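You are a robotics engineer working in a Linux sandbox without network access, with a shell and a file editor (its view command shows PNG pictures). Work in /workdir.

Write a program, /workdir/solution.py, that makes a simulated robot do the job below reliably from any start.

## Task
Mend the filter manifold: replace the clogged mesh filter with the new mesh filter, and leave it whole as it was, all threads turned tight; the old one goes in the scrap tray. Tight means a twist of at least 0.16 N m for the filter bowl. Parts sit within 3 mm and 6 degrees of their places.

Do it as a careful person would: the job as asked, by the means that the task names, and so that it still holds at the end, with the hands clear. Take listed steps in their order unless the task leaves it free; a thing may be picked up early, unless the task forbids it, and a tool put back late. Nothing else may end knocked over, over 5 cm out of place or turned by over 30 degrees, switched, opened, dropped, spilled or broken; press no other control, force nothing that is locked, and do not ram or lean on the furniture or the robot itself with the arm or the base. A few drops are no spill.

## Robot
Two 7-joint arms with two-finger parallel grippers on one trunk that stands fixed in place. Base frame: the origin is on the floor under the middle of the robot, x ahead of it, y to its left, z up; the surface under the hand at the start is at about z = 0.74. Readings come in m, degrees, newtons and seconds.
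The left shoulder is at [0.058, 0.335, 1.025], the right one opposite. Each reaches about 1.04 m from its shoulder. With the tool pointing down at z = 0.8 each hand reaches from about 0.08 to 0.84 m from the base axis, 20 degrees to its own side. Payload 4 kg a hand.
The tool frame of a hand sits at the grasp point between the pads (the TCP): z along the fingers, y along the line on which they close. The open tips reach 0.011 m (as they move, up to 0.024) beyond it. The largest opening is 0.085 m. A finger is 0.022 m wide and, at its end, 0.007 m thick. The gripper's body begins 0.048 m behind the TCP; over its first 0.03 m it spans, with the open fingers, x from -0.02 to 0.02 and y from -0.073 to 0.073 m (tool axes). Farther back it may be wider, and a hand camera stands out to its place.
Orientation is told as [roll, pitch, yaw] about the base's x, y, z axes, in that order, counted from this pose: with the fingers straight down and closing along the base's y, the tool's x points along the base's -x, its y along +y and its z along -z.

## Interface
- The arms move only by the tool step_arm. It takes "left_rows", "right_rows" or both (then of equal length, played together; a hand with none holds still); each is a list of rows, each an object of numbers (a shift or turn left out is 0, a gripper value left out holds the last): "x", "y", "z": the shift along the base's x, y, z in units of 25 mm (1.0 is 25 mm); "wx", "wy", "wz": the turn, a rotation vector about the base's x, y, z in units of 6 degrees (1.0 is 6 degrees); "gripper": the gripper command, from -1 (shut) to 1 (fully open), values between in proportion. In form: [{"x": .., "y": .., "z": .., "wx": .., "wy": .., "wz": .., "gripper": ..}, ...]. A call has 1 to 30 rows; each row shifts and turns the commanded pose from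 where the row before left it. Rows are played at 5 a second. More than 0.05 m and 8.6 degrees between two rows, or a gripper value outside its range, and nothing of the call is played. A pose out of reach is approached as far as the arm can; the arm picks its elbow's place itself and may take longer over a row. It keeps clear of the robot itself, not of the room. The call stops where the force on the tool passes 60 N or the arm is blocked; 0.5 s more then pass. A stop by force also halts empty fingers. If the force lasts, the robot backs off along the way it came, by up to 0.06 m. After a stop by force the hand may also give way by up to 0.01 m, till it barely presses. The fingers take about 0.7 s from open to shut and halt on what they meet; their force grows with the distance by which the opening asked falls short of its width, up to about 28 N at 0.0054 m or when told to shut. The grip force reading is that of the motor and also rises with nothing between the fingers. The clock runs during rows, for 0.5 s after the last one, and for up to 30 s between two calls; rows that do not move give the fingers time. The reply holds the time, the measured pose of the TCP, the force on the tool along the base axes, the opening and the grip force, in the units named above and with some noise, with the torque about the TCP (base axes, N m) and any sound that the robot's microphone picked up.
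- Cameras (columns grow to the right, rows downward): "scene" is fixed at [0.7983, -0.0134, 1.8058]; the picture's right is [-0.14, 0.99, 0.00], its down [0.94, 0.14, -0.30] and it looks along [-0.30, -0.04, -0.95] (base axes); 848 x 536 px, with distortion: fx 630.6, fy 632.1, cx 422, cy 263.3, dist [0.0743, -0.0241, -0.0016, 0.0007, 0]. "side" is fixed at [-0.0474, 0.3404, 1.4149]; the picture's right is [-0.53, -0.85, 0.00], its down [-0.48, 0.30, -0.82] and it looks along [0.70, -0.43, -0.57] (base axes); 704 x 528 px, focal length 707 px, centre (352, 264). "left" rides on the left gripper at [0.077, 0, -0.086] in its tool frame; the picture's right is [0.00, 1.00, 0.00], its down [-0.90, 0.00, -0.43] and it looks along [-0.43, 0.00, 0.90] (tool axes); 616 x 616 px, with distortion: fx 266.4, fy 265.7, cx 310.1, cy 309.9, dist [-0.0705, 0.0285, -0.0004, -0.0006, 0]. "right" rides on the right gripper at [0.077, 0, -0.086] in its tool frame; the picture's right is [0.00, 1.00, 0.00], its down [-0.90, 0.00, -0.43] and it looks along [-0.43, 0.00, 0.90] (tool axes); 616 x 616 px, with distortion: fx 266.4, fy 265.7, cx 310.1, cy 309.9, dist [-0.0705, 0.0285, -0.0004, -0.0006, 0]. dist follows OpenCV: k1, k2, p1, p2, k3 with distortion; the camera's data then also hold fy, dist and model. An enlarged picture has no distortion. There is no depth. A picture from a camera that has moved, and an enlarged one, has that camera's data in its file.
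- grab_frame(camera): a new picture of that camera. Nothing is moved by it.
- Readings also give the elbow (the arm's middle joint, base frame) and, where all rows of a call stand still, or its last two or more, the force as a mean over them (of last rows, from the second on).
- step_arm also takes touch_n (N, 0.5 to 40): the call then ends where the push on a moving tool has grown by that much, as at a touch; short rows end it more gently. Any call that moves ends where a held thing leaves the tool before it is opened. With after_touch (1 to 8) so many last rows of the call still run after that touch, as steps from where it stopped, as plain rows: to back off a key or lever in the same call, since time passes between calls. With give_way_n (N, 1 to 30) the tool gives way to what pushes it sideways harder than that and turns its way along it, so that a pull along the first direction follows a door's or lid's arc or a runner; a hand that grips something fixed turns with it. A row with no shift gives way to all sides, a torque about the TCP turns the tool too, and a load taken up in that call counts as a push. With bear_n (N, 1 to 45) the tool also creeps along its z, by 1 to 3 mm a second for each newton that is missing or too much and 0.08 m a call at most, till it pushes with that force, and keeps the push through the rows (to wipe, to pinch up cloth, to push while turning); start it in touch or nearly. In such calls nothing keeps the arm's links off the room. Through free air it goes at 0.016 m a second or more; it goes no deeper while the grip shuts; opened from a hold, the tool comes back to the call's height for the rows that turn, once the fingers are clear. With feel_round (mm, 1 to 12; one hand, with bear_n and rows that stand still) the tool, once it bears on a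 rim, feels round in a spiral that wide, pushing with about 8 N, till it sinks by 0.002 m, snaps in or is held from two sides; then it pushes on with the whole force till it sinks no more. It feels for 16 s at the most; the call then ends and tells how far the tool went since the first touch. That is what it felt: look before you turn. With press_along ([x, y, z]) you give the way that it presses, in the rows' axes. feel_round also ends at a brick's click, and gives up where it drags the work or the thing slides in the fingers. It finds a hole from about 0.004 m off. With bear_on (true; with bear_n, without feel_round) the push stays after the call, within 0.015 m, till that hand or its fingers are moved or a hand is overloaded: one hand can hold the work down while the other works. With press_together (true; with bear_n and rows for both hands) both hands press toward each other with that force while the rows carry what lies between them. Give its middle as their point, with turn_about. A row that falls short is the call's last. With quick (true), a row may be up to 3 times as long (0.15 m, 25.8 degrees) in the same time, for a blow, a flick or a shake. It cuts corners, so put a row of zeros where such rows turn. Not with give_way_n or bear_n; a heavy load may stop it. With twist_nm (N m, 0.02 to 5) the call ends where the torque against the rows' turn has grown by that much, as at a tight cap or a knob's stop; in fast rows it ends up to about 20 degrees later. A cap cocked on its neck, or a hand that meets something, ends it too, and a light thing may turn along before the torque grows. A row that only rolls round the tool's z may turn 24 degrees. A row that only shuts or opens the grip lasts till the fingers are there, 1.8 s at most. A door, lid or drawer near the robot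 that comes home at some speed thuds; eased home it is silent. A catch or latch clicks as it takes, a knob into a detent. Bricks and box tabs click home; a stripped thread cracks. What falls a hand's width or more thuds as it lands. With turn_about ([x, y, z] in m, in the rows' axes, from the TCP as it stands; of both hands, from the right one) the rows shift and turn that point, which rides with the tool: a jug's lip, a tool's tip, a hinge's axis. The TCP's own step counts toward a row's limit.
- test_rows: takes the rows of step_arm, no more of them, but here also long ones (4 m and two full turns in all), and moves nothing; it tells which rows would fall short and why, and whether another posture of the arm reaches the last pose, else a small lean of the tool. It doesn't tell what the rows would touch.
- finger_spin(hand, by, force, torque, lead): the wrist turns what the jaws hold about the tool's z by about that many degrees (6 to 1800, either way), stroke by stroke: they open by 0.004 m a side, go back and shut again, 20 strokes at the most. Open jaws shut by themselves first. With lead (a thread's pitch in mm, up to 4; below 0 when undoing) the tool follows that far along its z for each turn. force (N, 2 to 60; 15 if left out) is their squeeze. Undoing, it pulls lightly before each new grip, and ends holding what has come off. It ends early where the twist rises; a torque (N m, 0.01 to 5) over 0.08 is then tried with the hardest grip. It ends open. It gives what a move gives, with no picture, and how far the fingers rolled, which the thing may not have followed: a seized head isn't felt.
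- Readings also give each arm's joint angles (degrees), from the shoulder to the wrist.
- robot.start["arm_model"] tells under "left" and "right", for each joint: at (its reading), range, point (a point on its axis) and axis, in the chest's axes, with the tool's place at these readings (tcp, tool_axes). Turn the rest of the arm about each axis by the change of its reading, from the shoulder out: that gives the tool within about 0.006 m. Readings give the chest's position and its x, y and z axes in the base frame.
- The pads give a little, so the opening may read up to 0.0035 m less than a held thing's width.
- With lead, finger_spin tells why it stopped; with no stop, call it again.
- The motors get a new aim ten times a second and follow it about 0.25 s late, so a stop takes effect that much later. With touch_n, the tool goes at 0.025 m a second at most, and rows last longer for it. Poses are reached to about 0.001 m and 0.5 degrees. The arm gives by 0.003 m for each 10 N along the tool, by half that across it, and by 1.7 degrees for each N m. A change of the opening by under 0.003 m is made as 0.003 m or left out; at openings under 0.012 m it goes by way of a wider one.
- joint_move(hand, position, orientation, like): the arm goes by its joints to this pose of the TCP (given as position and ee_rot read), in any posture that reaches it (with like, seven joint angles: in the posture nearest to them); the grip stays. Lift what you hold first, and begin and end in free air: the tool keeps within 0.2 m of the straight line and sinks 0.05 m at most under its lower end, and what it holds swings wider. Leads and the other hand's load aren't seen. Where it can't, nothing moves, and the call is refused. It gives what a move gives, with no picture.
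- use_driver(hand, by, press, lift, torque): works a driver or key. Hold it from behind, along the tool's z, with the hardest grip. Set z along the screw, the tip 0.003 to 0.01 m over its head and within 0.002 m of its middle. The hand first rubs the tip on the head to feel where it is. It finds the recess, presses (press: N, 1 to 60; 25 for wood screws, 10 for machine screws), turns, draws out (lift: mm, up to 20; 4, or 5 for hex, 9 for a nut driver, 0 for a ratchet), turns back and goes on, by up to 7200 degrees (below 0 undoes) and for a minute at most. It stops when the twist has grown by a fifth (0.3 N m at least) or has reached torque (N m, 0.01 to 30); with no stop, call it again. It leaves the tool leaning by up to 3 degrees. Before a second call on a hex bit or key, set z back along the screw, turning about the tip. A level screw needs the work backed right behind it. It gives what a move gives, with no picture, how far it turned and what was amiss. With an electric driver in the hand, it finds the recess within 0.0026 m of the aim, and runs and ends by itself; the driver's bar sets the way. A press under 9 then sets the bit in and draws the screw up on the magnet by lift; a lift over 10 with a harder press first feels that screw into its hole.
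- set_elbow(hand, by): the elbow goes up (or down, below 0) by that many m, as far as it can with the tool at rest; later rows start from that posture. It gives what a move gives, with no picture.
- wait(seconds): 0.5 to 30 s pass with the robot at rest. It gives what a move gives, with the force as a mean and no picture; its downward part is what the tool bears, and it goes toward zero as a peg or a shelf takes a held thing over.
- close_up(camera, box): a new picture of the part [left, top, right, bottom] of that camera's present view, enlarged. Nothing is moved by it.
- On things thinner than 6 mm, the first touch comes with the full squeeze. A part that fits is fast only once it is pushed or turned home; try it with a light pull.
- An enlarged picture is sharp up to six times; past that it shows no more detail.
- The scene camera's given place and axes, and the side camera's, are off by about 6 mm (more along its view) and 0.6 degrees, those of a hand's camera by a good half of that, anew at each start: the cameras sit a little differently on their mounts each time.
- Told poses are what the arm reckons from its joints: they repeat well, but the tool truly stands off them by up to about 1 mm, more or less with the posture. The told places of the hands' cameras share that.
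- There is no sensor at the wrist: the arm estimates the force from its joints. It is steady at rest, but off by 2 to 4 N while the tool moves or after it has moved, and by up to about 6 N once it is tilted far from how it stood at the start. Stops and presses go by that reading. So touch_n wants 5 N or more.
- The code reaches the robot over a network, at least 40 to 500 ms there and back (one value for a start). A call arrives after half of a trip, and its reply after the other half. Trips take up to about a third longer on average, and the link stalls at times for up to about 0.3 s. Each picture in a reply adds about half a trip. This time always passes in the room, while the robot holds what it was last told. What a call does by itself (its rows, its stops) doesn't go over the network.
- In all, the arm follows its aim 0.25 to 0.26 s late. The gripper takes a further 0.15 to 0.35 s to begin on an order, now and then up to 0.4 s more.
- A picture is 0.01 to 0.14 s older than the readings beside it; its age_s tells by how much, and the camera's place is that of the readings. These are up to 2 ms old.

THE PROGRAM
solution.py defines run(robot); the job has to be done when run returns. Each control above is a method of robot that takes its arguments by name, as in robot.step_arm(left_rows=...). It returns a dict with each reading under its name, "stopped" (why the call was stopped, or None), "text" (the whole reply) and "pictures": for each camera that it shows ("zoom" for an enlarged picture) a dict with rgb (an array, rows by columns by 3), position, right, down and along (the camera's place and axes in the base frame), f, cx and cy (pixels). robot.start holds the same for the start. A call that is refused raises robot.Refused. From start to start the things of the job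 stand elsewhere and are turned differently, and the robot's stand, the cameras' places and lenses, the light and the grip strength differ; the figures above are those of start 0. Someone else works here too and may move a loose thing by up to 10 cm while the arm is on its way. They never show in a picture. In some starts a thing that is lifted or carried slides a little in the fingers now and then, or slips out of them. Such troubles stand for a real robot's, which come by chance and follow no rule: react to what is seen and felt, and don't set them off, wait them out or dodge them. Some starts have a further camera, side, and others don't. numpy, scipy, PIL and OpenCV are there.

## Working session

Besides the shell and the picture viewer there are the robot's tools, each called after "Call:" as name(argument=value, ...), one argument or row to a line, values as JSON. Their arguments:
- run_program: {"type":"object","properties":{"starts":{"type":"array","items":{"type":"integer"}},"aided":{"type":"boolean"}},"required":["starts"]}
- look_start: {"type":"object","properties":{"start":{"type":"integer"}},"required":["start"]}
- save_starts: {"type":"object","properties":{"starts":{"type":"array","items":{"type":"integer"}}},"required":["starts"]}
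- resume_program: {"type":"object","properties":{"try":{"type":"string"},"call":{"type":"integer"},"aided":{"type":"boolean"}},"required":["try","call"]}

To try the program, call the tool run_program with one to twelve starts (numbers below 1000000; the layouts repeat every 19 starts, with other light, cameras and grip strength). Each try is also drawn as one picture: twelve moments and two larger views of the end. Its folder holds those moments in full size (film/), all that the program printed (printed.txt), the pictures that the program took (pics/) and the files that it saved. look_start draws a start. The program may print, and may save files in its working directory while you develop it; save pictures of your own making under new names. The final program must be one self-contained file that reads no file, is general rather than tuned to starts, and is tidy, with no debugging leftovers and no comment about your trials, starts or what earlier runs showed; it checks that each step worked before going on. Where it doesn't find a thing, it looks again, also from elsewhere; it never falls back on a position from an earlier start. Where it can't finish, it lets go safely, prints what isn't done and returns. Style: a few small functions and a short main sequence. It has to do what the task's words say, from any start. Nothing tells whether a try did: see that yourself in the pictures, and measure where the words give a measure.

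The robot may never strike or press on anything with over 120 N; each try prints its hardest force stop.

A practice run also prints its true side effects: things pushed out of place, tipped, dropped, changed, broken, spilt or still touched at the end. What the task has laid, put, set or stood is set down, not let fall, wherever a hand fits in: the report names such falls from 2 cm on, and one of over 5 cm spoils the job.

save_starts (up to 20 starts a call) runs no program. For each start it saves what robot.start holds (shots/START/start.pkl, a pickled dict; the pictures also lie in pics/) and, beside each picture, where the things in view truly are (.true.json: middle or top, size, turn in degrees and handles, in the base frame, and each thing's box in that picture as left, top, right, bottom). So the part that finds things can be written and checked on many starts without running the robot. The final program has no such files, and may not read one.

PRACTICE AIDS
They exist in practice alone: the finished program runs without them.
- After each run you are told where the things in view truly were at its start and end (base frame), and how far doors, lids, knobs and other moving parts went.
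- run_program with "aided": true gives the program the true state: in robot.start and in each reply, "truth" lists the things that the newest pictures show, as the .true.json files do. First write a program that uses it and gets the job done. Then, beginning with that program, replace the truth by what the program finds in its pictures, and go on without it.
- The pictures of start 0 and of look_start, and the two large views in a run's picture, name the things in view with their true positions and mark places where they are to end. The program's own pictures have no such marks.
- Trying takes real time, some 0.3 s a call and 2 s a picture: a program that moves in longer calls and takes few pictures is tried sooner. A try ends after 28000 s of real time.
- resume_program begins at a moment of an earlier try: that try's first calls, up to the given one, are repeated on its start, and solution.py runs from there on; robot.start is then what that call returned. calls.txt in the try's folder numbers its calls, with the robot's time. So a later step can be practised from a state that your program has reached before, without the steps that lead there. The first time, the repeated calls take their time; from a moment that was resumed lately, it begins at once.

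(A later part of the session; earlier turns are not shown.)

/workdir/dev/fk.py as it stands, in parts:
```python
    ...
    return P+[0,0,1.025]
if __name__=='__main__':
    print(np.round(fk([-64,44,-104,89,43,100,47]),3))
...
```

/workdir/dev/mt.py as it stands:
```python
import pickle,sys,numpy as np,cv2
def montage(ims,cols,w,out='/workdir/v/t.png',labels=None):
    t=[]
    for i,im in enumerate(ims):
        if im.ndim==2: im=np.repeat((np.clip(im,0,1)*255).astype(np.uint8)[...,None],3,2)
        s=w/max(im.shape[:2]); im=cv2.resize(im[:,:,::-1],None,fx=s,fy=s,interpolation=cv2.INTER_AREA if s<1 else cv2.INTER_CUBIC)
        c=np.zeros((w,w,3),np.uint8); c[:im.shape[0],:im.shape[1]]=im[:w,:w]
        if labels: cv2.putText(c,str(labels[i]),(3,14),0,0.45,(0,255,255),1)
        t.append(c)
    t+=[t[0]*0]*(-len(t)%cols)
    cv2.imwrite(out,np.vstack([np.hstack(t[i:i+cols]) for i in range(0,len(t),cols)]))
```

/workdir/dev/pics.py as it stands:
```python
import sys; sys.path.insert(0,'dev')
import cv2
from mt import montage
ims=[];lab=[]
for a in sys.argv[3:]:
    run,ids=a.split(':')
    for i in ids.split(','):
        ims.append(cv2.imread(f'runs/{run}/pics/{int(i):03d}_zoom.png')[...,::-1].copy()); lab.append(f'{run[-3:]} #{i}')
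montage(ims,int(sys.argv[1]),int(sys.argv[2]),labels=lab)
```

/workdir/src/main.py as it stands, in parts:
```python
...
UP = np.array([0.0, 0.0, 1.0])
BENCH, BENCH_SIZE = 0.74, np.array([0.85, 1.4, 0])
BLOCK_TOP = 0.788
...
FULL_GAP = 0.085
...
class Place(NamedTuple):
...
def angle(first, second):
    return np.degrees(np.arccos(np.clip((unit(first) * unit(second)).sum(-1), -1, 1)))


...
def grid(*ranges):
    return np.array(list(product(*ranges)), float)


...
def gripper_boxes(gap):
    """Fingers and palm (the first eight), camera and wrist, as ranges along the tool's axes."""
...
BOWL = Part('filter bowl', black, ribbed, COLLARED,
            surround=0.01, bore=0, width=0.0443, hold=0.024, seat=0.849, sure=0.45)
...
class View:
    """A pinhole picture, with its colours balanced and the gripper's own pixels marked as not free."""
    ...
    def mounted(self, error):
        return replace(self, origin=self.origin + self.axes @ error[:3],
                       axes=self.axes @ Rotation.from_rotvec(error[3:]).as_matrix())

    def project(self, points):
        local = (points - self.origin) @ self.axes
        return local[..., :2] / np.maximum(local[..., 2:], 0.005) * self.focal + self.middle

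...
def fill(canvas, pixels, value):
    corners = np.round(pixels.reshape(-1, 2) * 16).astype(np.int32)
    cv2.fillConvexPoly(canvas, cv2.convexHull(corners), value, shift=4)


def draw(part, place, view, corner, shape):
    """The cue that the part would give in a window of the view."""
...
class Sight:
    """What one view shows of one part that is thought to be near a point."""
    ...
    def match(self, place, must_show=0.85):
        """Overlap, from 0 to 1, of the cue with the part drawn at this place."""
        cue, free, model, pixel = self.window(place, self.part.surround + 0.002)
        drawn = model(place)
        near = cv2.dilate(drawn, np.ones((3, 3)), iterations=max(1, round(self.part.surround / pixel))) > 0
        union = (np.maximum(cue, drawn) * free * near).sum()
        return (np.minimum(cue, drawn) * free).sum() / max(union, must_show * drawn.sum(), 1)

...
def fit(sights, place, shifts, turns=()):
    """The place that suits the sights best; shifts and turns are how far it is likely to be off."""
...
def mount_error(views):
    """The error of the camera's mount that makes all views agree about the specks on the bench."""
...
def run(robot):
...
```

View /workdir/v/t.png

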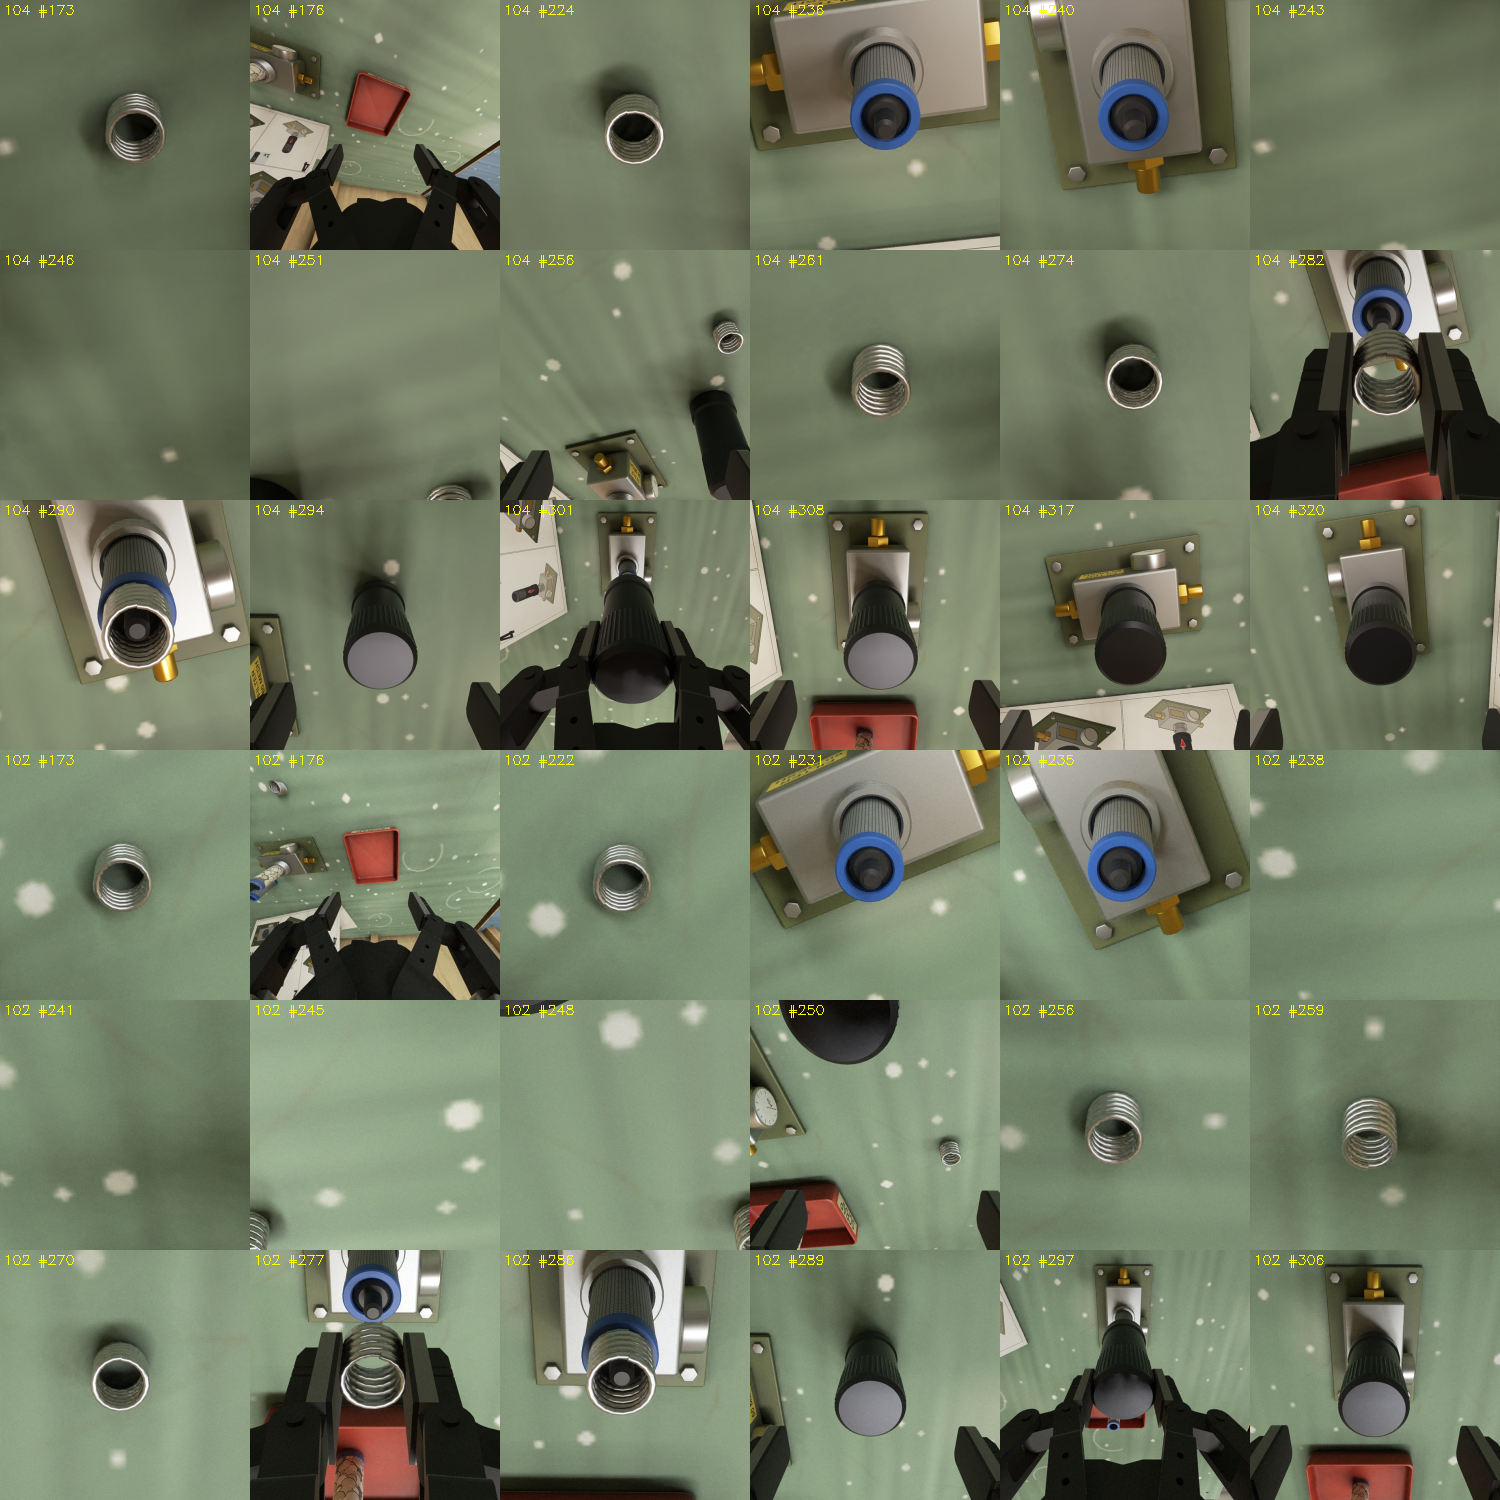

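```bash
cd /workdir && for s in 106 111; do ls runs/022_start$s/pics | grep zoom.png | cut -c1-3 | tr '\n' ','; echo; done; python - <<'E'
import glob,subprocess,os
a=[]
for s in (106,111):
    ids=[os.path.basename(p)[:3] for p in sorted(glob.glob(f'runs/022_start{s}/pics/*_zoom.png'))][15:]
    print(len(ids)); a.append(f'022_start{s}:'+','.join(ids))
subprocess.run(['python','dev/pics.py','10','170']+a)
E
```

```text
009,013,016,020,024,028,031,036,040,044,047,053,057,061,065,137,150,153,204,213,217,225,232,236,240,247,255,258,261,268,277,280,288,295,298,306,313,354,357,361,364,
009,013,016,020,024,028,032,036,040,044,047,052,056,060,064,135,148,151,202,210,213,220,228,231,234,242,249,252,257,265,273,276,283,291,294,301,309,350,354,358,361,
26
26
```

View /workdir/v/t.png

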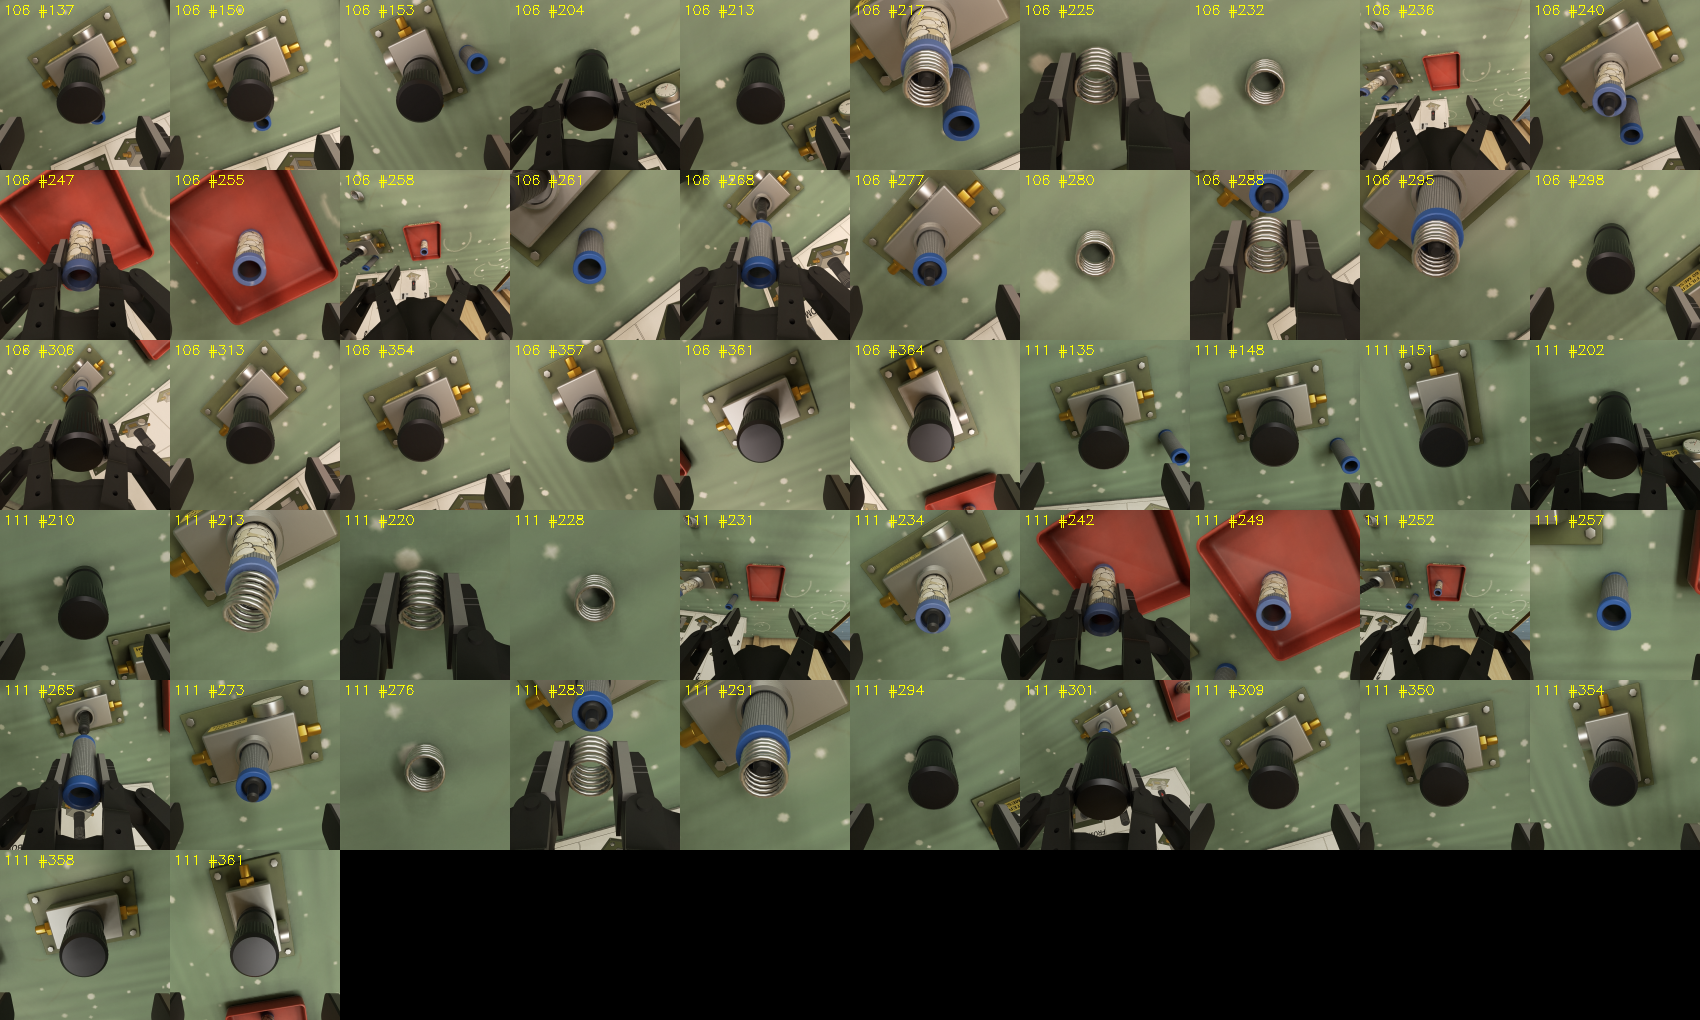

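```bash
cd /workdir && grep -h -i "finger_spin" runs/019_start*/log.txt | cut -c1-600 | head -8; grep -h -i "twist\|torque" runs/019_start*/log.txt | cut -c1-500 | head -8
```

```text
      STOP finger_spin the twist at the wrist rose to the torque asked for 234.0 3 [.5744 -.0338 .869] [0.4, -0.3, -0.2] 0.21
      STOP finger_spin the twist at the wrist rose to the torque asked for 0.0 2 [.5744 -.0338 .8691] [-0.4, 0.0, -0.1] 0.16
      STOP finger_spin the twist at the wrist rose to the torque asked for 242.0 3 [.5249 -.0349 .8692] [-0.7, -0.8, -1.9] 0.02
      STOP finger_spin the twist at the wrist rose to the torque asked for 0.0 2 [.5246 -.0346 .8692] [0.0, -2.5, -1.1] 0.03
      STOP finger_spin the twist at the wrist rose to the torque asked for 223.0 3 [.6757 -.035 .8692] [1.3, 0.6, -0.2] 0.13
      STOP finger_spin the twist at the wrist rose to the torque asked for 1.0 2 [.6756 -.0363 .8696] [0.0, 0.6, -1.1] -0.01
      STOP finger_spin the twist at the wrist rose to the torque asked for 226.0 3 [.525 -.085 .87] [1.0, -0.6, 2.7] 0.0
      STOP finger_spin the twist at the wrist rose to the torque asked for 17.0 2 [.525 -.0848 .8703] [-0.6, -0.5, 0.5] 0.06
      STOP finger_spin the twist at the wrist rose to the torque asked for 234.0 3 [.5744 -.0338 .869] [0.4, -0.3, -0.2] 0.21
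      STOP finger_spin the twist at the wrist rose to the torque asked for 0.0 2 [.5744 -.0338 .8691] [-0.4, 0.0, -0.1] 0.16
      STOP finger_spin the twist at the wrist rose to the torque asked for 242.0 3 [.5249 -.0349 .8692] [-0.7, -0.8, -1.9] 0.02
      STOP finger_spin the twist at the wrist rose to the torque asked for 0.0 2 [.5246 -.0346 .8692] [0.0, -2.5, -1.1] 0.03
      STOP finger_spin the twist at the wrist rose to the torque asked for 223.0 3 [.6757 -.035 .8692] [1.3, 0.6, -0.2] 0.13
      STOP finger_spin the twist at the wrist rose to the torque asked for 1.0 2 [.6756 -.0363 .8696] [0.0, 0.6, -1.1] -0.01
      STOP finger_spin the twist at the wrist rose to the torque asked for 226.0 3 [.525 -.085 .87] [1.0, -0.6, 2.7] 0.0
      STOP finger_spin the twist at the wrist rose to the torque asked for 17.0 2 [.525 -.0848 .8703] [-0.6, -0.5, 0.5] 0.06
```

Call:
run_program(
  starts=[113,114,115,116,117,118,119,120,121,122,123,124],
)

```text
start 113: the program ran to its end; ended at 641 s after 286 calls; force stops 0; side effects: none; picture: runs/023_start113/film.png
truly, at the start (base frame, m): new mesh filter middle [0.449, -0.069, 0.778], turned -48.0 degrees; filter bowl middle [0.575, -0.035, 0.841], turned -90.0 degrees; scrap tray top [0.595, 0.195, 0.743], turned -90.0 degrees; scrap tray middle [0.595, 0.195, 0.755], turned -90.0 degrees
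truly, at the end (base frame, m): new mesh filter middle [0.575, -0.035, 0.826], turned -48.0 degrees; filter bowl middle [0.575, -0.035, 0.841], turned -90.0 degrees; clogged mesh filter middle [0.595, 0.194, 0.782], turned -60.0 degrees; scrap tray top [0.595, 0.195, 0.743], turned -90.0 degrees
Done: the new filter is in, the bowl is tight and the old filter is in the scrap tray.

start 114: the program ran to its end; ended at 645 s after 278 calls; force stops 0; side effects: none; picture: runs/023_start114/film.png
truly, at the start (base frame, m): new mesh filter middle [0.644, -0.089, 0.778], turned 151.0 degrees; filter bowl middle [0.575, -0.035, 0.841], turned -90.0 degrees; scrap tray top [0.595, 0.195, 0.743], turned -90.0 degrees; scrap tray middle [0.595, 0.195, 0.755], turned -90.0 degrees
truly, at the end (base frame, m): new mesh filter middle [0.575, -0.034, 0.826], turned 136.0 degrees; filter bowl middle [0.575, -0.035, 0.841], turned -90.0 degrees; clogged mesh filter middle [0.596, 0.195, 0.782], turned -60.0 degrees; scrap tray top [0.595, 0.195, 0.743], turned -90.0 degrees
Done: the new filter is in, the bowl is tight and the old filter is in the scrap tray.

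start 115: the program ran to its end; ended at 988 s after 428 calls; force stops 0; side effects: none; picture: runs/023_start115/film.png
truly, at the start (base frame, m): new mesh filter middle [0.704, 0.015, 0.778], turned 133.0 degrees; filter bowl middle [0.625, -0.035, 0.841], turned -90.0 degrees; scrap tray top [0.645, 0.195, 0.743], turned -90.0 degrees
truly, at the end (base frame, m): new mesh filter middle [0.625, -0.035, 0.826], turned 133.0 degrees; filter bowl middle [0.625, -0.035, 0.841], turned 164.0 degrees; clogged mesh filter middle [0.621, 0.169, 0.782], turned -61.0 degrees; scrap tray top [0.645, 0.195, 0.743], turned -90.0 degrees
Trying again: the filter bowl slipped out.
Trying again: the jaws missed the filter spring.
Trying again: the filter bowl did not come to rest where it should.
Done: the new filter is in, the bowl is tight and the old filter is in the scrap tray.

start 116: the program ran to its end; ended at 616 s after 293 calls; force stops 0; side effects: none; picture: runs/023_start116/film.png
truly, at the start (base frame, m): new mesh filter middle [0.387, -0.109, 0.778], turned -125.0 degrees; filter bowl middle [0.525, -0.035, 0.841], turned -90.0 degrees; scrap tray top [0.545, 0.195, 0.743], turned -90.0 degrees
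truly, at the end (base frame, m): new mesh filter middle [0.526, -0.035, 0.826], turned -120.0 degrees; filter bowl middle [0.525, -0.035, 0.841], turned -91.0 degrees; clogged mesh filter middle [0.521, 0.195, 0.782], turned -90.0 degrees; scrap tray top [0.545, 0.195, 0.743], turned -90.0 degrees
Done: the new filter is in, the bowl is tight and the old filter is in the scrap tray.

start 117: the program ran to its end; ended at 603 s after 283 calls; force stops 0; side effects: none; picture: runs/023_start117/film.png
truly, at the start (base frame, m): new mesh filter middle [0.703, 0.097, 0.778], turned 17.0 degrees; filter bowl middle [0.675, -0.035, 0.841], turned -90.0 degrees; scrap tray top [0.695, 0.195, 0.743], turned -90.0 degrees; scrap tray middle [0.695, 0.195, 0.755], turned -90.0 degrees
truly, at the end (base frame, m): new mesh filter middle [0.675, -0.034, 0.826], turned 2.0 degrees; filter bowl middle [0.675, -0.035, 0.841], turned -118.0 degrees; clogged mesh filter middle [0.671, 0.195, 0.782], turned -75.0 degrees; scrap tray top [0.695, 0.195, 0.743], turned -90.0 degrees
Done: the new filter is in, the bowl is tight and the old filter is in the scrap tray.

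start 118: the program ran to its end; ended at 628 s after 276 calls; force stops 0; side effects: none; picture: runs/023_start118/film.png
truly, at the start (base frame, m): new mesh filter middle [0.459, -0.132, 0.778], turned 12.0 degrees; filter bowl middle [0.525, -0.085, 0.841], turned -90.0 degrees; scrap tray top [0.545, 0.145, 0.743], turned -90.0 degrees; scrap tray middle [0.545, 0.145, 0.755], turned -90.0 degrees
truly, at the end (base frame, m): new mesh filter middle [0.525, -0.085, 0.826], turned -3.0 degrees; filter bowl middle [0.525, -0.085, 0.841], turned -86.0 degrees; clogged mesh filter middle [0.546, 0.145, 0.782], turned -90.0 degrees; scrap tray top [0.545, 0.145, 0.743], turned -90.0 degrees
Done: the new filter is in, the bowl is tight and the old filter is in the scrap tray.

start 119: the program ran to its end; ended at 650 s after 298 calls; force stops 0; side effects: none; picture: runs/023_start119/film.png
truly, at the start (base frame, m): new mesh filter middle [0.683, -0.271, 0.778], turned -27.0 degrees; filter bowl middle [0.625, -0.035, 0.841], turned -90.0 degrees; scrap tray top [0.645, 0.195, 0.743], turned -90.0 degrees
truly, at the end (base frame, m): new mesh filter middle [0.625, -0.035, 0.826], turned -27.0 degrees; filter bowl middle [0.625, -0.035, 0.841], turned -133.0 degrees; clogged mesh filter middle [0.621, 0.169, 0.782], turned -60.0 degrees; scrap tray top [0.645, 0.195, 0.743], turned -90.0 degrees
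Done: the new filter is in, the bowl is tight and the old filter is in the scrap tray.

start 120: the program ran to its end; ended at 629 s after 312 calls; force stops 0; side effects: none; picture: runs/023_start120/film.png
truly, at the start (base frame, m): new mesh filter middle [0.812, -0.29, 0.778], turned 50.0 degrees; filter bowl middle [0.625, -0.035, 0.841], turned -90.0 degrees; scrap tray top [0.645, 0.195, 0.743], turned -90.0 degrees
truly, at the end (base frame, m): new mesh filter middle [0.625, -0.034, 0.826], turned 51.0 degrees; filter bowl middle [0.625, -0.035, 0.841], turned -134.0 degrees; clogged mesh filter middle [0.621, 0.171, 0.782], turned -60.0 degrees; scrap tray top [0.645, 0.195, 0.743], turned -90.0 degrees
Done: the new filter is in, the bowl is tight and the old filter is in the scrap tray.

start 121: the program ran to its end; ended at 604 s after 278 calls; force stops 0; side effects: none; picture: runs/023_start121/film.png
truly, at the start (base frame, m): new mesh filter middle [0.648, -0.253, 0.778], turned 30.0 degrees; filter bowl middle [0.575, -0.135, 0.841], turned -90.0 degrees; scrap tray top [0.595, 0.095, 0.743], turned -90.0 degrees; scrap tray middle [0.595, 0.095, 0.755], turned -90.0 degrees
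truly, at the end (base frame, m): new mesh filter middle [0.575, -0.134, 0.826], turned 29.0 degrees; filter bowl middle [0.575, -0.135, 0.841], turned -85.0 degrees; clogged mesh filter middle [0.596, 0.095, 0.782], turned -90.0 degrees; scrap tray top [0.595, 0.095, 0.743], turned -90.0 degrees
Done: the new filter is in, the bowl is tight and the old filter is in the scrap tray.

start 122: the program ran to its end; ended at 599 s after 278 calls; force stops 0; side effects: none; picture: runs/023_start122/film.png
truly, at the start (base frame, m): new mesh filter middle [0.634, -0.173, 0.778], turned 2.0 degrees; filter bowl middle [0.575, 0.015, 0.841], turned -90.0 degrees; scrap tray top [0.595, 0.245, 0.743], turned -90.0 degrees; scrap tray middle [0.595, 0.245, 0.755], turned -90.0 degrees
truly, at the end (base frame, m): new mesh filter middle [0.574, 0.015, 0.826], turned 2.0 degrees; filter bowl middle [0.575, 0.015, 0.841], turned -120.0 degrees; clogged mesh filter middle [0.57, 0.219, 0.782], turned -60.0 degrees; scrap tray top [0.595, 0.245, 0.743], turned -90.0 degrees
Done: the new filter is in, the bowl is tight and the old filter is in the scrap tray.

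start 123: the program ran to its end; ended at 681 s after 322 calls; force stops 0; side effects: none; picture: runs/023_start123/film.png
truly, at the start (base frame, m): new mesh filter middle [0.487, -0.078, 0.778], turned 74.0 degrees; filter bowl middle [0.525, 0.015, 0.841], turned -90.0 degrees; scrap tray top [0.545, 0.245, 0.743], turned -90.0 degrees; scrap tray middle [0.545, 0.245, 0.755], turned -90.0 degrees; leaflet middle [0.747, -0.08, 0.873], turned -91.0 degrees
truly, at the end (base frame, m): new mesh filter middle [0.525, 0.015, 0.826], turned 90.0 degrees; filter bowl middle [0.525, 0.015, 0.841], turned -104.0 degrees; clogged mesh filter middle [0.545, 0.245, 0.782], turned -60.0 degrees; scrap tray top [0.545, 0.245, 0.743], turned -90.0 degrees
Trying again: the filter bowl slipped out.
Done: the new filter is in, the bowl is tight and the old filter is in the scrap tray.

start 124: the program ran to its end; ended at 580 s after 278 calls; force stops 0; side effects: none; picture: runs/023_start124/film.png
truly, at the start (base frame, m): new mesh filter middle [0.602, -0.118, 0.778], turned 69.0 degrees; filter bowl middle [0.675, -0.135, 0.841], turned -90.0 degrees; scrap tray top [0.695, 0.095, 0.743], turned -90.0 degrees; scrap tray middle [0.695, 0.095, 0.755], turned -90.0 degrees
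truly, at the end (base frame, m): new mesh filter middle [0.676, -0.135, 0.826], turned 69.0 degrees; filter bowl middle [0.675, -0.135, 0.841], turned -133.0 degrees; clogged mesh filter middle [0.668, 0.095, 0.782], turned -90.0 degrees; scrap tray top [0.695, 0.095, 0.743], turned -90.0 degrees
Done: the new filter is in, the bowl is tight and the old filter is in the scrap tray.
```

```bash
cd /workdir; grep -n finger_spin runs/023_start115/calls.txt; python - <<'E'
import glob,subprocess,os
a=[]
for s in (115,):
    ids=[os.path.basename(p)[:3] for p in sorted(glob.glob(f'runs/023_start{s}/pics/*_zoom.png'))][15:]
    print(len(ids)); a.append(f'023_start{s}:'+','.join(ids))
subprocess.run(['python','dev/pics.py','10','170']+a)
E
```

```text
403:403 916.2 s finger_spin
404:404 929.2 s finger_spin
49
```

View /workdir/v/t.png

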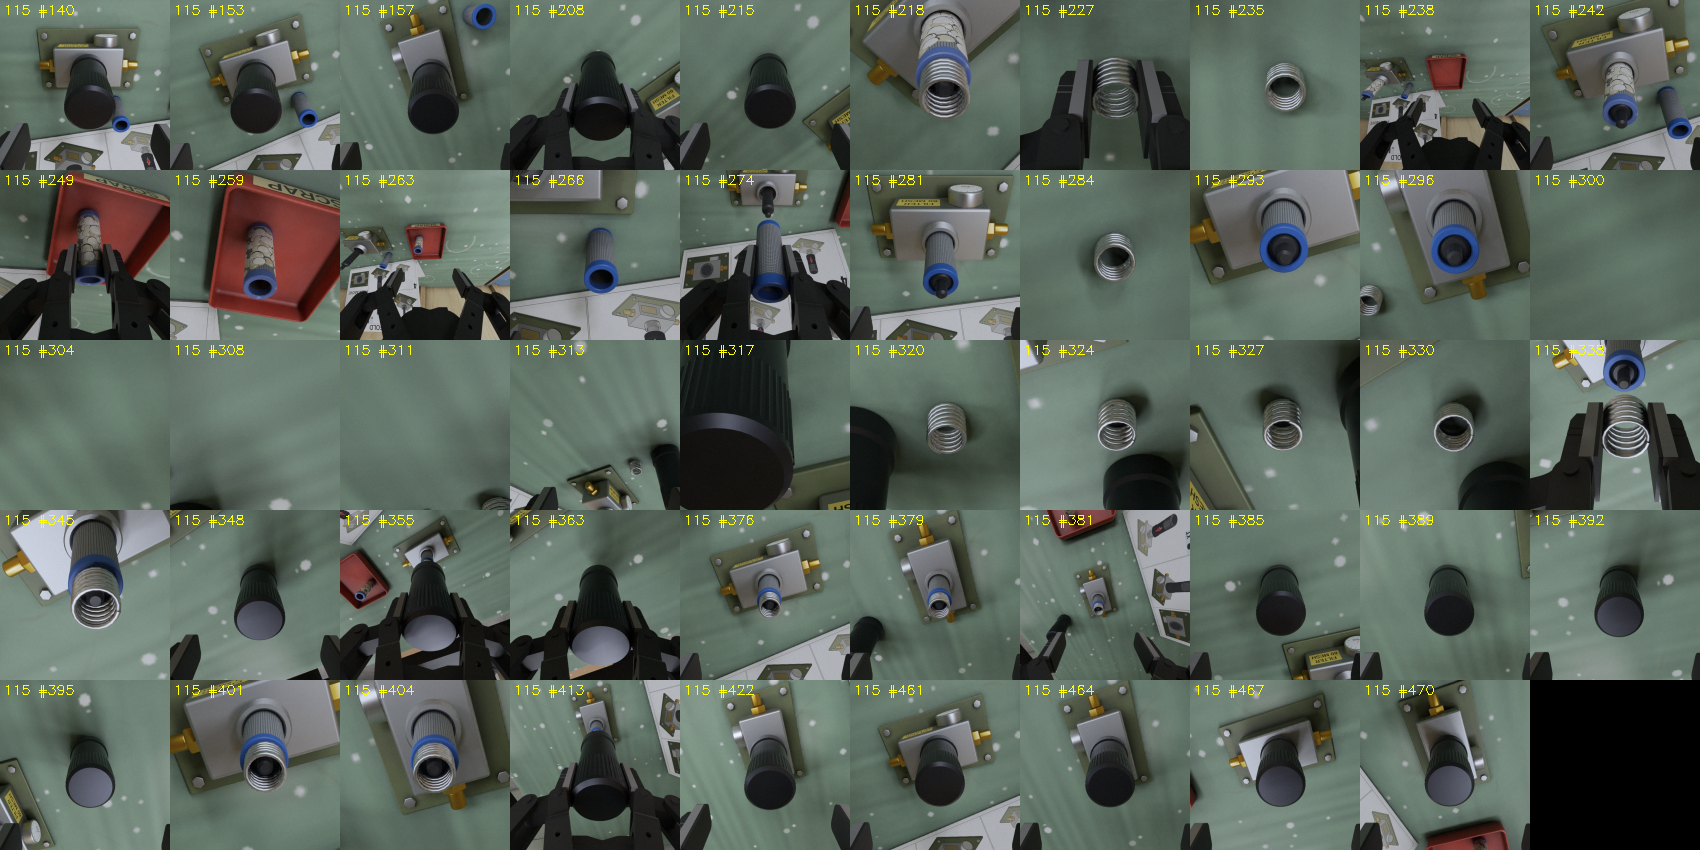

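```bash
cd /workdir && cat dev/build.sh && dev/build.sh && tail -n 120 solution.py | head -130
```

```text
#!/bin/bash
# build.sh [seed]: dev build; with a seed also induced troubles
cd /workdir
cat src/main.py dev/hooks.py > solution.py
if [ -n "$1" ]; then echo "SEED = $1" >> solution.py; cat ${2:-dev/inject.py} >> solution.py; fi
python -m py_compile solution.py && echo built
built
            print('Trying again: the filter bowl did not go home.')
            self.bring([BOWL], self.aside)
            self.find_again(SPRING, self.axis)
        raise Unfinished('the filter bowl does not go home')

    def withdraw(self):
        with suppress(self.hand.robot.Refused):
            self.let_go()
            self.park()


def run(robot):
    job = Job(robot)
    steps = {'find the parts': job.survey,
             'take off the bowl and the spring': job.open_up,
             'put the clogged filter in the scrap tray': job.discard,
             'fit the new filter, the spring and the bowl, turned tight': job.reassemble}
    try:
        for name in list(steps):
            steps[name]()
            del steps[name]
        print('Done: the new filter is in, the bowl is tight and the old filter is in the scrap tray.')
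    except (Unfinished, Mishap, robot.Refused) as reason:
        print(f'Stopped: {reason}. Not done: {"; ".join(steps)}.')
    job.withdraw()


# ======== dev hooks
import time as _time, pickle as _pickle, traceback as _tb, functools as _ft
_log = open('log.txt', 'w'); _T0 = _time.time(); _S = dict(job=None, truth={}, shots=[], depth=0)
def log(*a): print(*a, file=_log, flush=True)
def _f(x):
    if isinstance(x, Part): return x.name.split()[0] if 'mesh' in x.name else x.name.split()[1]
    if isinstance(x, Place): return 'P(%s|%s)' % (_f(x.centre), _f(np.round(x.axis, 2)))
    if isinstance(x, Hand): return x.side
    if isinstance(x, Goal): return x.name
    if isinstance(x, np.ndarray):
        return '[' + ' '.join(('%.4f' % v).rstrip('0').replace('0.', '.', 1) if abs(v) < 1 else '%.3f' % v if abs(v) < 2 else '%.0f' % v for v in x) + ']' if x.ndim == 1 else 'arr%s' % (x.shape,)
    if isinstance(x, (list, tuple)): return '(' + ','.join(map(_f, x[:6])) + ')'
    if isinstance(x, float): return '%.4g' % x
    return str(x)[:60]
def _tr(part):
    t = _S['truth'].get(part.name); return t and (np.array(t['centre']), t['tilt'], t['yaw'])
def _err(part, place):
    t = _tr(part)
    return 'err %s tilt %.0f/%s yaw %.0f/%s' % (np.round((place.centre - t[0]) * 1e3, 1), angle(place.axis, UP), t[1], bearing(place.axis), t[2]) if t else ''
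def _wrap(cls, name, after=None):
    f = getattr(cls, name)
    @_ft.wraps(f)
    def g(self, *a, **k):
        job = _S['job']; c0 = _time.process_time(); _S['depth'] += 1; r = None
        try:
            r = f(self, *a, **k); return r
        except Exception as e:
            r = 'EXC ' + str(e); raise
        finally:
            _S['depth'] -= 1
            try: x = after(self, r, *a) if after else ''
            except Exception as e: x = 'hookerr %r' % e
            log(' ' * _S['depth'] + '%.0f/%.0f' % (job.hand.reply['clock'], _time.time() - _T0), name, ' '.join(map(_f, a)), '->', _f(r), x, 'cpu %.1f' % (_time.process_time() - c0))
    setattr(cls, name, g)
def _state(h): return '%s gap %.4f F%s j%s' % (_f(h.pose), h.gap, h.reply[h.side + '_contact_force'], np.round(h.reply[h.side + '_joint angles']).astype(int).tolist())
class _Spy:
    def __init__(s, robot): s._r = robot
    def __getattr__(s, n):
        v = getattr(s._r, n)
        if not callable(v) or n == 'Refused': return v
        def g(**k):
            r = (n == 'step_arm' and '_inject' in globals() and _inject(s._r, k)) or v(**k)
            if n == 'close_up':
                _S['truth'] = {t['name']: t for t in r.get('truth', []) if 'centre' in t}; _S['box'] = k['box']
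            if r.get('stopped') or n == 'finger_spin': log('      STOP', n, str(r['stopped'])[:150], r.get('fingers rolled', ''), r.get('strokes', ''), _f(np.array(r[_S['job'].hand.side + '_position'])), r[_S['job'].hand.side + '_contact_force'], r[_S['job'].hand.side + '_torque'][2])
            return r
        return g
_view = Hand.view
def _view2(self, *a):
    v = _view(self, *a); j = _S['job']
    _S['shots'].append(dict(origin=v.origin, axes=v.axes, focal=v.focal, middle=v.middle, balance=self.balance, args=a, pose=self.pose, tool=self.axes, gap=self.gap, truth=_S['truth'], clock=self.reply['clock'],
        jpg=cv2.imencode('.jpg', np.clip(v.rgb / self.balance + .5, 0, 255).astype(np.uint8), [1, 97])[1], free=cv2.imencode('.png', v.free.astype(np.uint8))[1],
        held=j.held and (j.held.part.name, tuple(j.held.place)), caller=[f.name for f in _tb.extract_stack() if f.name not in ('g', '_view2', 'sight', '_sight2', '<listcomp>')][-1]))
    return v
Hand.view = _view2
_sight = Job.sight
def _sight2(self, part, point):
    s = _S['sight'] = _sight(self, part, point); _S['shots'][-1]['part'] = part.name; return s
Job.sight = _sight2
_rec = recognise
def recognise(sights, guesses):
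    p = _rec(sights, guesses); log('      recognise #%d' % (len(_S['shots']) - 1), _f(p), 'belief %.2f' % belief(sights, p), [(round(float(s.match(p)), 2), round(float(s.marks(p)), 2)) for s in sights], _err(sights[0].part, p)); return p
_bel = belief
def belief(sights, place, *a):
    b = _bel(sights, place, *a)
    if _tb.extract_stack()[-2].name == 'find_again': log('      seat belief #%d %.2f' % (len(_S['shots']) - 1, b), _err(sights[0].part, place))
    return b
def _inhand(j, r):
    h = j.hand; p = Place(h.position + h.axes @ j.held.place.centre, h.axes @ j.held.place.axis)
    return '#%d %s match %.2f %s' % (len(_S['shots']) - 1, _f(j.held.place), _S['sight'].match(p, .4), _err(j.held.part, p))
_wrap(Hand, 'go_home', lambda h, r: _state(h)); _wrap(Hand, 'calibrate', lambda h, r: '%s %s' % (np.round(h.mount[:3] * 1e3, 1), np.round(np.degrees(h.mount[3:]), 2)))
_wrap(Hand, 'lower', lambda h, r, *a: _state(h)); _wrap(Hand, 'feel_in', lambda h, r, *a: _state(h) + ' | ' + ' '.join(l for l in h.reply['text'].split('\n') if not l.startswith(('left', 'right', 'chest', 'clock', 'truth')))[:300])
_wrap(Job, 'travel', lambda j, r, *a: _state(j.hand))
_wrap(Job, 'glance', lambda j, r, p: '#%d match %.2f marks %.2f %s' % (len(_S['shots']) - 1, _S['sight'].match(j.places[p], .5), _S['sight'].marks(j.places[p]), _err(p, j.places[p])))
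_wrap(Job, 'check_grip', _inhand); _wrap(Job, 'pick', lambda j, r, *a: 'gap %.4f' % j.hand.gap)
_wrap(Job, 'survey', lambda j, r: 'tray %s bare %d bench %s' % (_f(j.tray), len(j.bare), _f(j.bench)))
_wrap(Job, 'tighten', lambda j, r: 'dz %.4f' % (j.places[BOWL].centre[2] - j.tight_height))
for _n in 'find find_again choose choose_rake rake set_down let_go recover unscrew find_tray ease_off set_anew make_room'.split(): _wrap(Job, _n)
_wrap(Job, 'feel_axis', lambda j, r: 'seen %s felt %s true %s' % (_f(j.places[BOWL].centre), _f(j.axis), _tr(BOWL) and _f(_tr(BOWL)[0])))
_gb = Job.grip_bowl
def _gb2(self, pose):
    try: _gb(self, pose)
    except Mishap: log('      grip_bowl failed', _state(self.hand)); raise
Job.grip_bowl = _gb2
_init = Job.__init__
def _init2(self, robot): _S['job'] = self; _init(self, robot)
Job.__init__ = _init2
_run = run
def run(robot):
    try: _run(_Spy(robot))
    except Exception: log(_tb.format_exc()); print('CRASH', _tb.format_exc()[-300:])
    j = _S['job']
    _pickle.dump(dict(shots=_S['shots'], fixtures=cv2.imencode('.png', np.round(j.fixtures * 1e4).astype(np.uint16))[1], axis=j.axis, tray=j.tray, bare=j.bare), open('shots.pkl', 'wb'))
```

Call:
run_program(
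  starts=[115],
  aided=true,
)

```text
start 115: the program ran to its end; ended at 648 s after 280 calls; force stops 0; side effects: none; picture: runs/024_start115/film.png
truly, at the start (base frame, m): new mesh filter middle [0.704, 0.015, 0.778], turned 133.0 degrees; filter bowl middle [0.625, -0.035, 0.841], turned -90.0 degrees; scrap tray top [0.645, 0.195, 0.743], turned -90.0 degrees
truly, at the end (base frame, m): new mesh filter middle [0.626, -0.035, 0.826], turned 133.0 degrees; filter bowl middle [0.625, -0.035, 0.841], turned -130.0 degrees; clogged mesh filter middle [0.62, 0.169, 0.782], turned -60.0 degrees; scrap tray top [0.645, 0.195, 0.743], turned -90.0 degrees
Done: the new filter is in, the bowl is tight and the old filter is in the scrap tray.
```

```bash
cd /workdir && cp src/main.py solution.py && cmp solution.py runs/023_start115/solution.py && echo same; cat runs/023_start115/pics/355_zoom.json; echo; ls runs/023_start115/pics | grep zoom.png | head -6; python dev/pics.py 3 560 023_start115:355,363,413; sed -n 305,335p runs/023_start115/calls.txt | tr '\n' ';'
```

```text
same
{"position": [0.6906, -0.0733, 1.0828], "right": [-0.499, -0.8666, 0.0017], "down": [-0.7844, 0.4525, 0.4242], "along": [-0.3684, 0.2103, -0.9056], "f": 435.6, "cx": 307.4, "cy": 242.4, "age_s": 0.042}
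009_zoom.png
012_zoom.png
016_zoom.png
020_zoom.png
024_zoom.png
029_zoom.png
305 673.2 s step_arm;306 676.5 s step_arm;307 678.5 s step_arm;308 679.8 s step_arm;309 682.4 s step_arm;310 683.6 s wait;311 683.9 s close_up;312 685.8 s step_arm;313 686.8 s step_arm;314 692.9 s step_arm;315 695.9 s step_arm;316 701.0 s step_arm;317 702.3 s wait;318 702.5 s close_up;319 704.3 s step_arm;320 705.3 s step_arm;321 707.6 s step_arm;322 709.2 s step_arm;323 710.4 s step_arm;324 711.7 s step_arm;325 713.5 s step_arm;326 714.8 s step_arm;327 721.2 s step_arm;328 722.2 s step_arm;329 723.4 s wait;330 723.7 s close_up;331 727.5 s step_arm;332 728.7 s wait;333 729.0 s close_up;334 730.5 s wait;335 730.8 s close_up;
```

View /workdir/v/t.png

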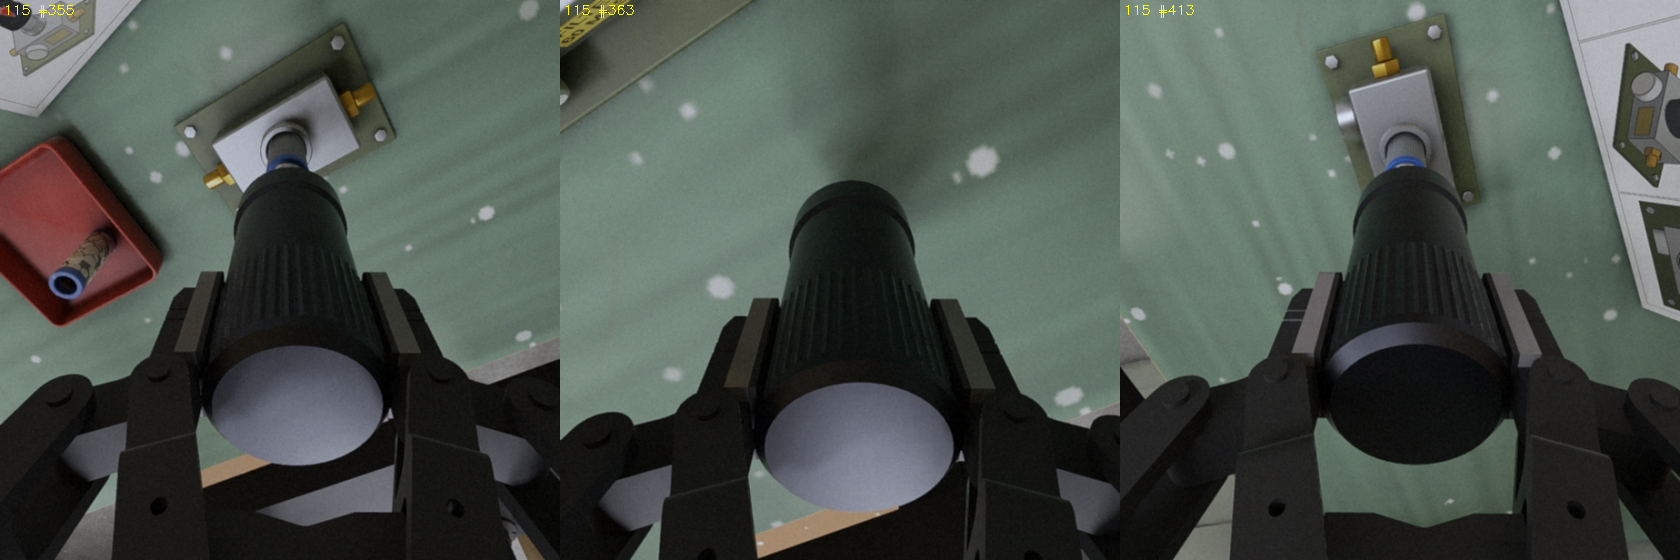

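```bash
cd /workdir && cat > dev/t14.py <<'E'
import sys,json,glob; sys.path.insert(0,'src'); sys.path.insert(0,'dev')
from main import *
from mt import montage
MOUNT=np.array([[0,-0.903,-0.43],[1,0,0],[0,-0.43,0.903]])
def load(path,balance=1,mount=np.zeros(6),gap=FULL_GAP):
    j=json.load(open(path[:-3]+'json')); rgb=cv2.imread(path)[...,::-1]
    cam=np.column_stack([j[k] for k in('right','down','along')]); axes=cam@np.linalg.inv(MOUNT)
    pos=np.array(j['position'])-axes@[0.077,0,-0.086]
    v=View(np.array(j['position']),cam,j['f'],np.array([j['cx'],j['cy']]),(rgb*balance).astype(np.float32),np.ones(rgb.shape[:2],np.float32)).mounted(mount)
    for box in gripper_boxes(gap)[:8]: fill(v.free,v.project(pos+grid(*box+[-0.0012,0.0012])@axes.T),0)
    return v,pos,axes
def calib(run):
    ps=sorted(glob.glob(f'runs/{run}/pics/*_zoom.png'))[:5]
    vs=[load(p)[0] for p in ps]
    bal=np.float32([0.85,1,0.8]/np.median([v.rgb[:len(v.rgb)//2] for v in vs],axis=(0,1,2)))
    vs=[replace(v,rgb=v.rgb*bal) for v in vs]
    return bal,mount_error(vs)
if __name__=='__main__':
    run='023_start115'; bal,m=calib(run); axis=np.array([0.625,-0.035,0]); ims=[]
    for i in (355,363,413):
        v,pos,axes=load(f'runs/{run}/pics/{i}_zoom.png',bal,m,0.0443)
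        place=Place(pos-0.031*UP,UP); s=Sight(BOWL,v,place.centre); pivot=axes[:,1]
        fill(v.free,v.project(axis+grid((-0.06,0.06),(-0.09,0.09),(BENCH,BLOCK_TOP))),0)
        slid=fit([s],place,[0.008*place.axis])
        swung=fit([s],slid,[0.008*place.axis,0.003*np.cross(pivot,place.axis)],[4*pivot])
        print(i,'prior %.2f'%s.match(place,.3),'slid',np.round((slid.centre-place.centre)*1e3,1),'%.2f'%s.match(slid,.3),'swung',np.round((swung.centre-place.centre)*1e3,1),'%.1f deg %.2f'%(angle(swung.axis,UP),s.match(swung,.3)))
        im=(np.dstack([s.cue,s.cue,s.cue])*(0.4+0.6*v.free[...,None])*200+40*v.free[...,None]).astype(np.uint8)
        for p,c in((place,(0,255,0)),(slid,(255,0,0)),(swung,(0,128,255))):
            d=draw(BOWL,p,v,np.zeros(2),im.shape[:2]); im[cv2.morphologyEx(d,cv2.MORPH_GRADIENT,np.ones((2,2)))>0.1]=c
        ims.append(im)
    montage(ims,3,560,labels=['355','363','413'])
E
python dev/t14.py
```

```text
355 prior 0.73 slid [  0.    0.  -17.4] 0.87 swung [  2.4  -1.4 -18.3] 8.1 deg 0.87
363 prior 0.70 slid [  0.    0.  -20.5] 0.80 swung [  0.1  -0.1 -20.7] 6.7 deg 0.84
413 prior 0.98 slid [ 0.   0.  -0.7] 0.98 swung [-0.2 -0.7 -1.2] 0.1 deg 0.98
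```

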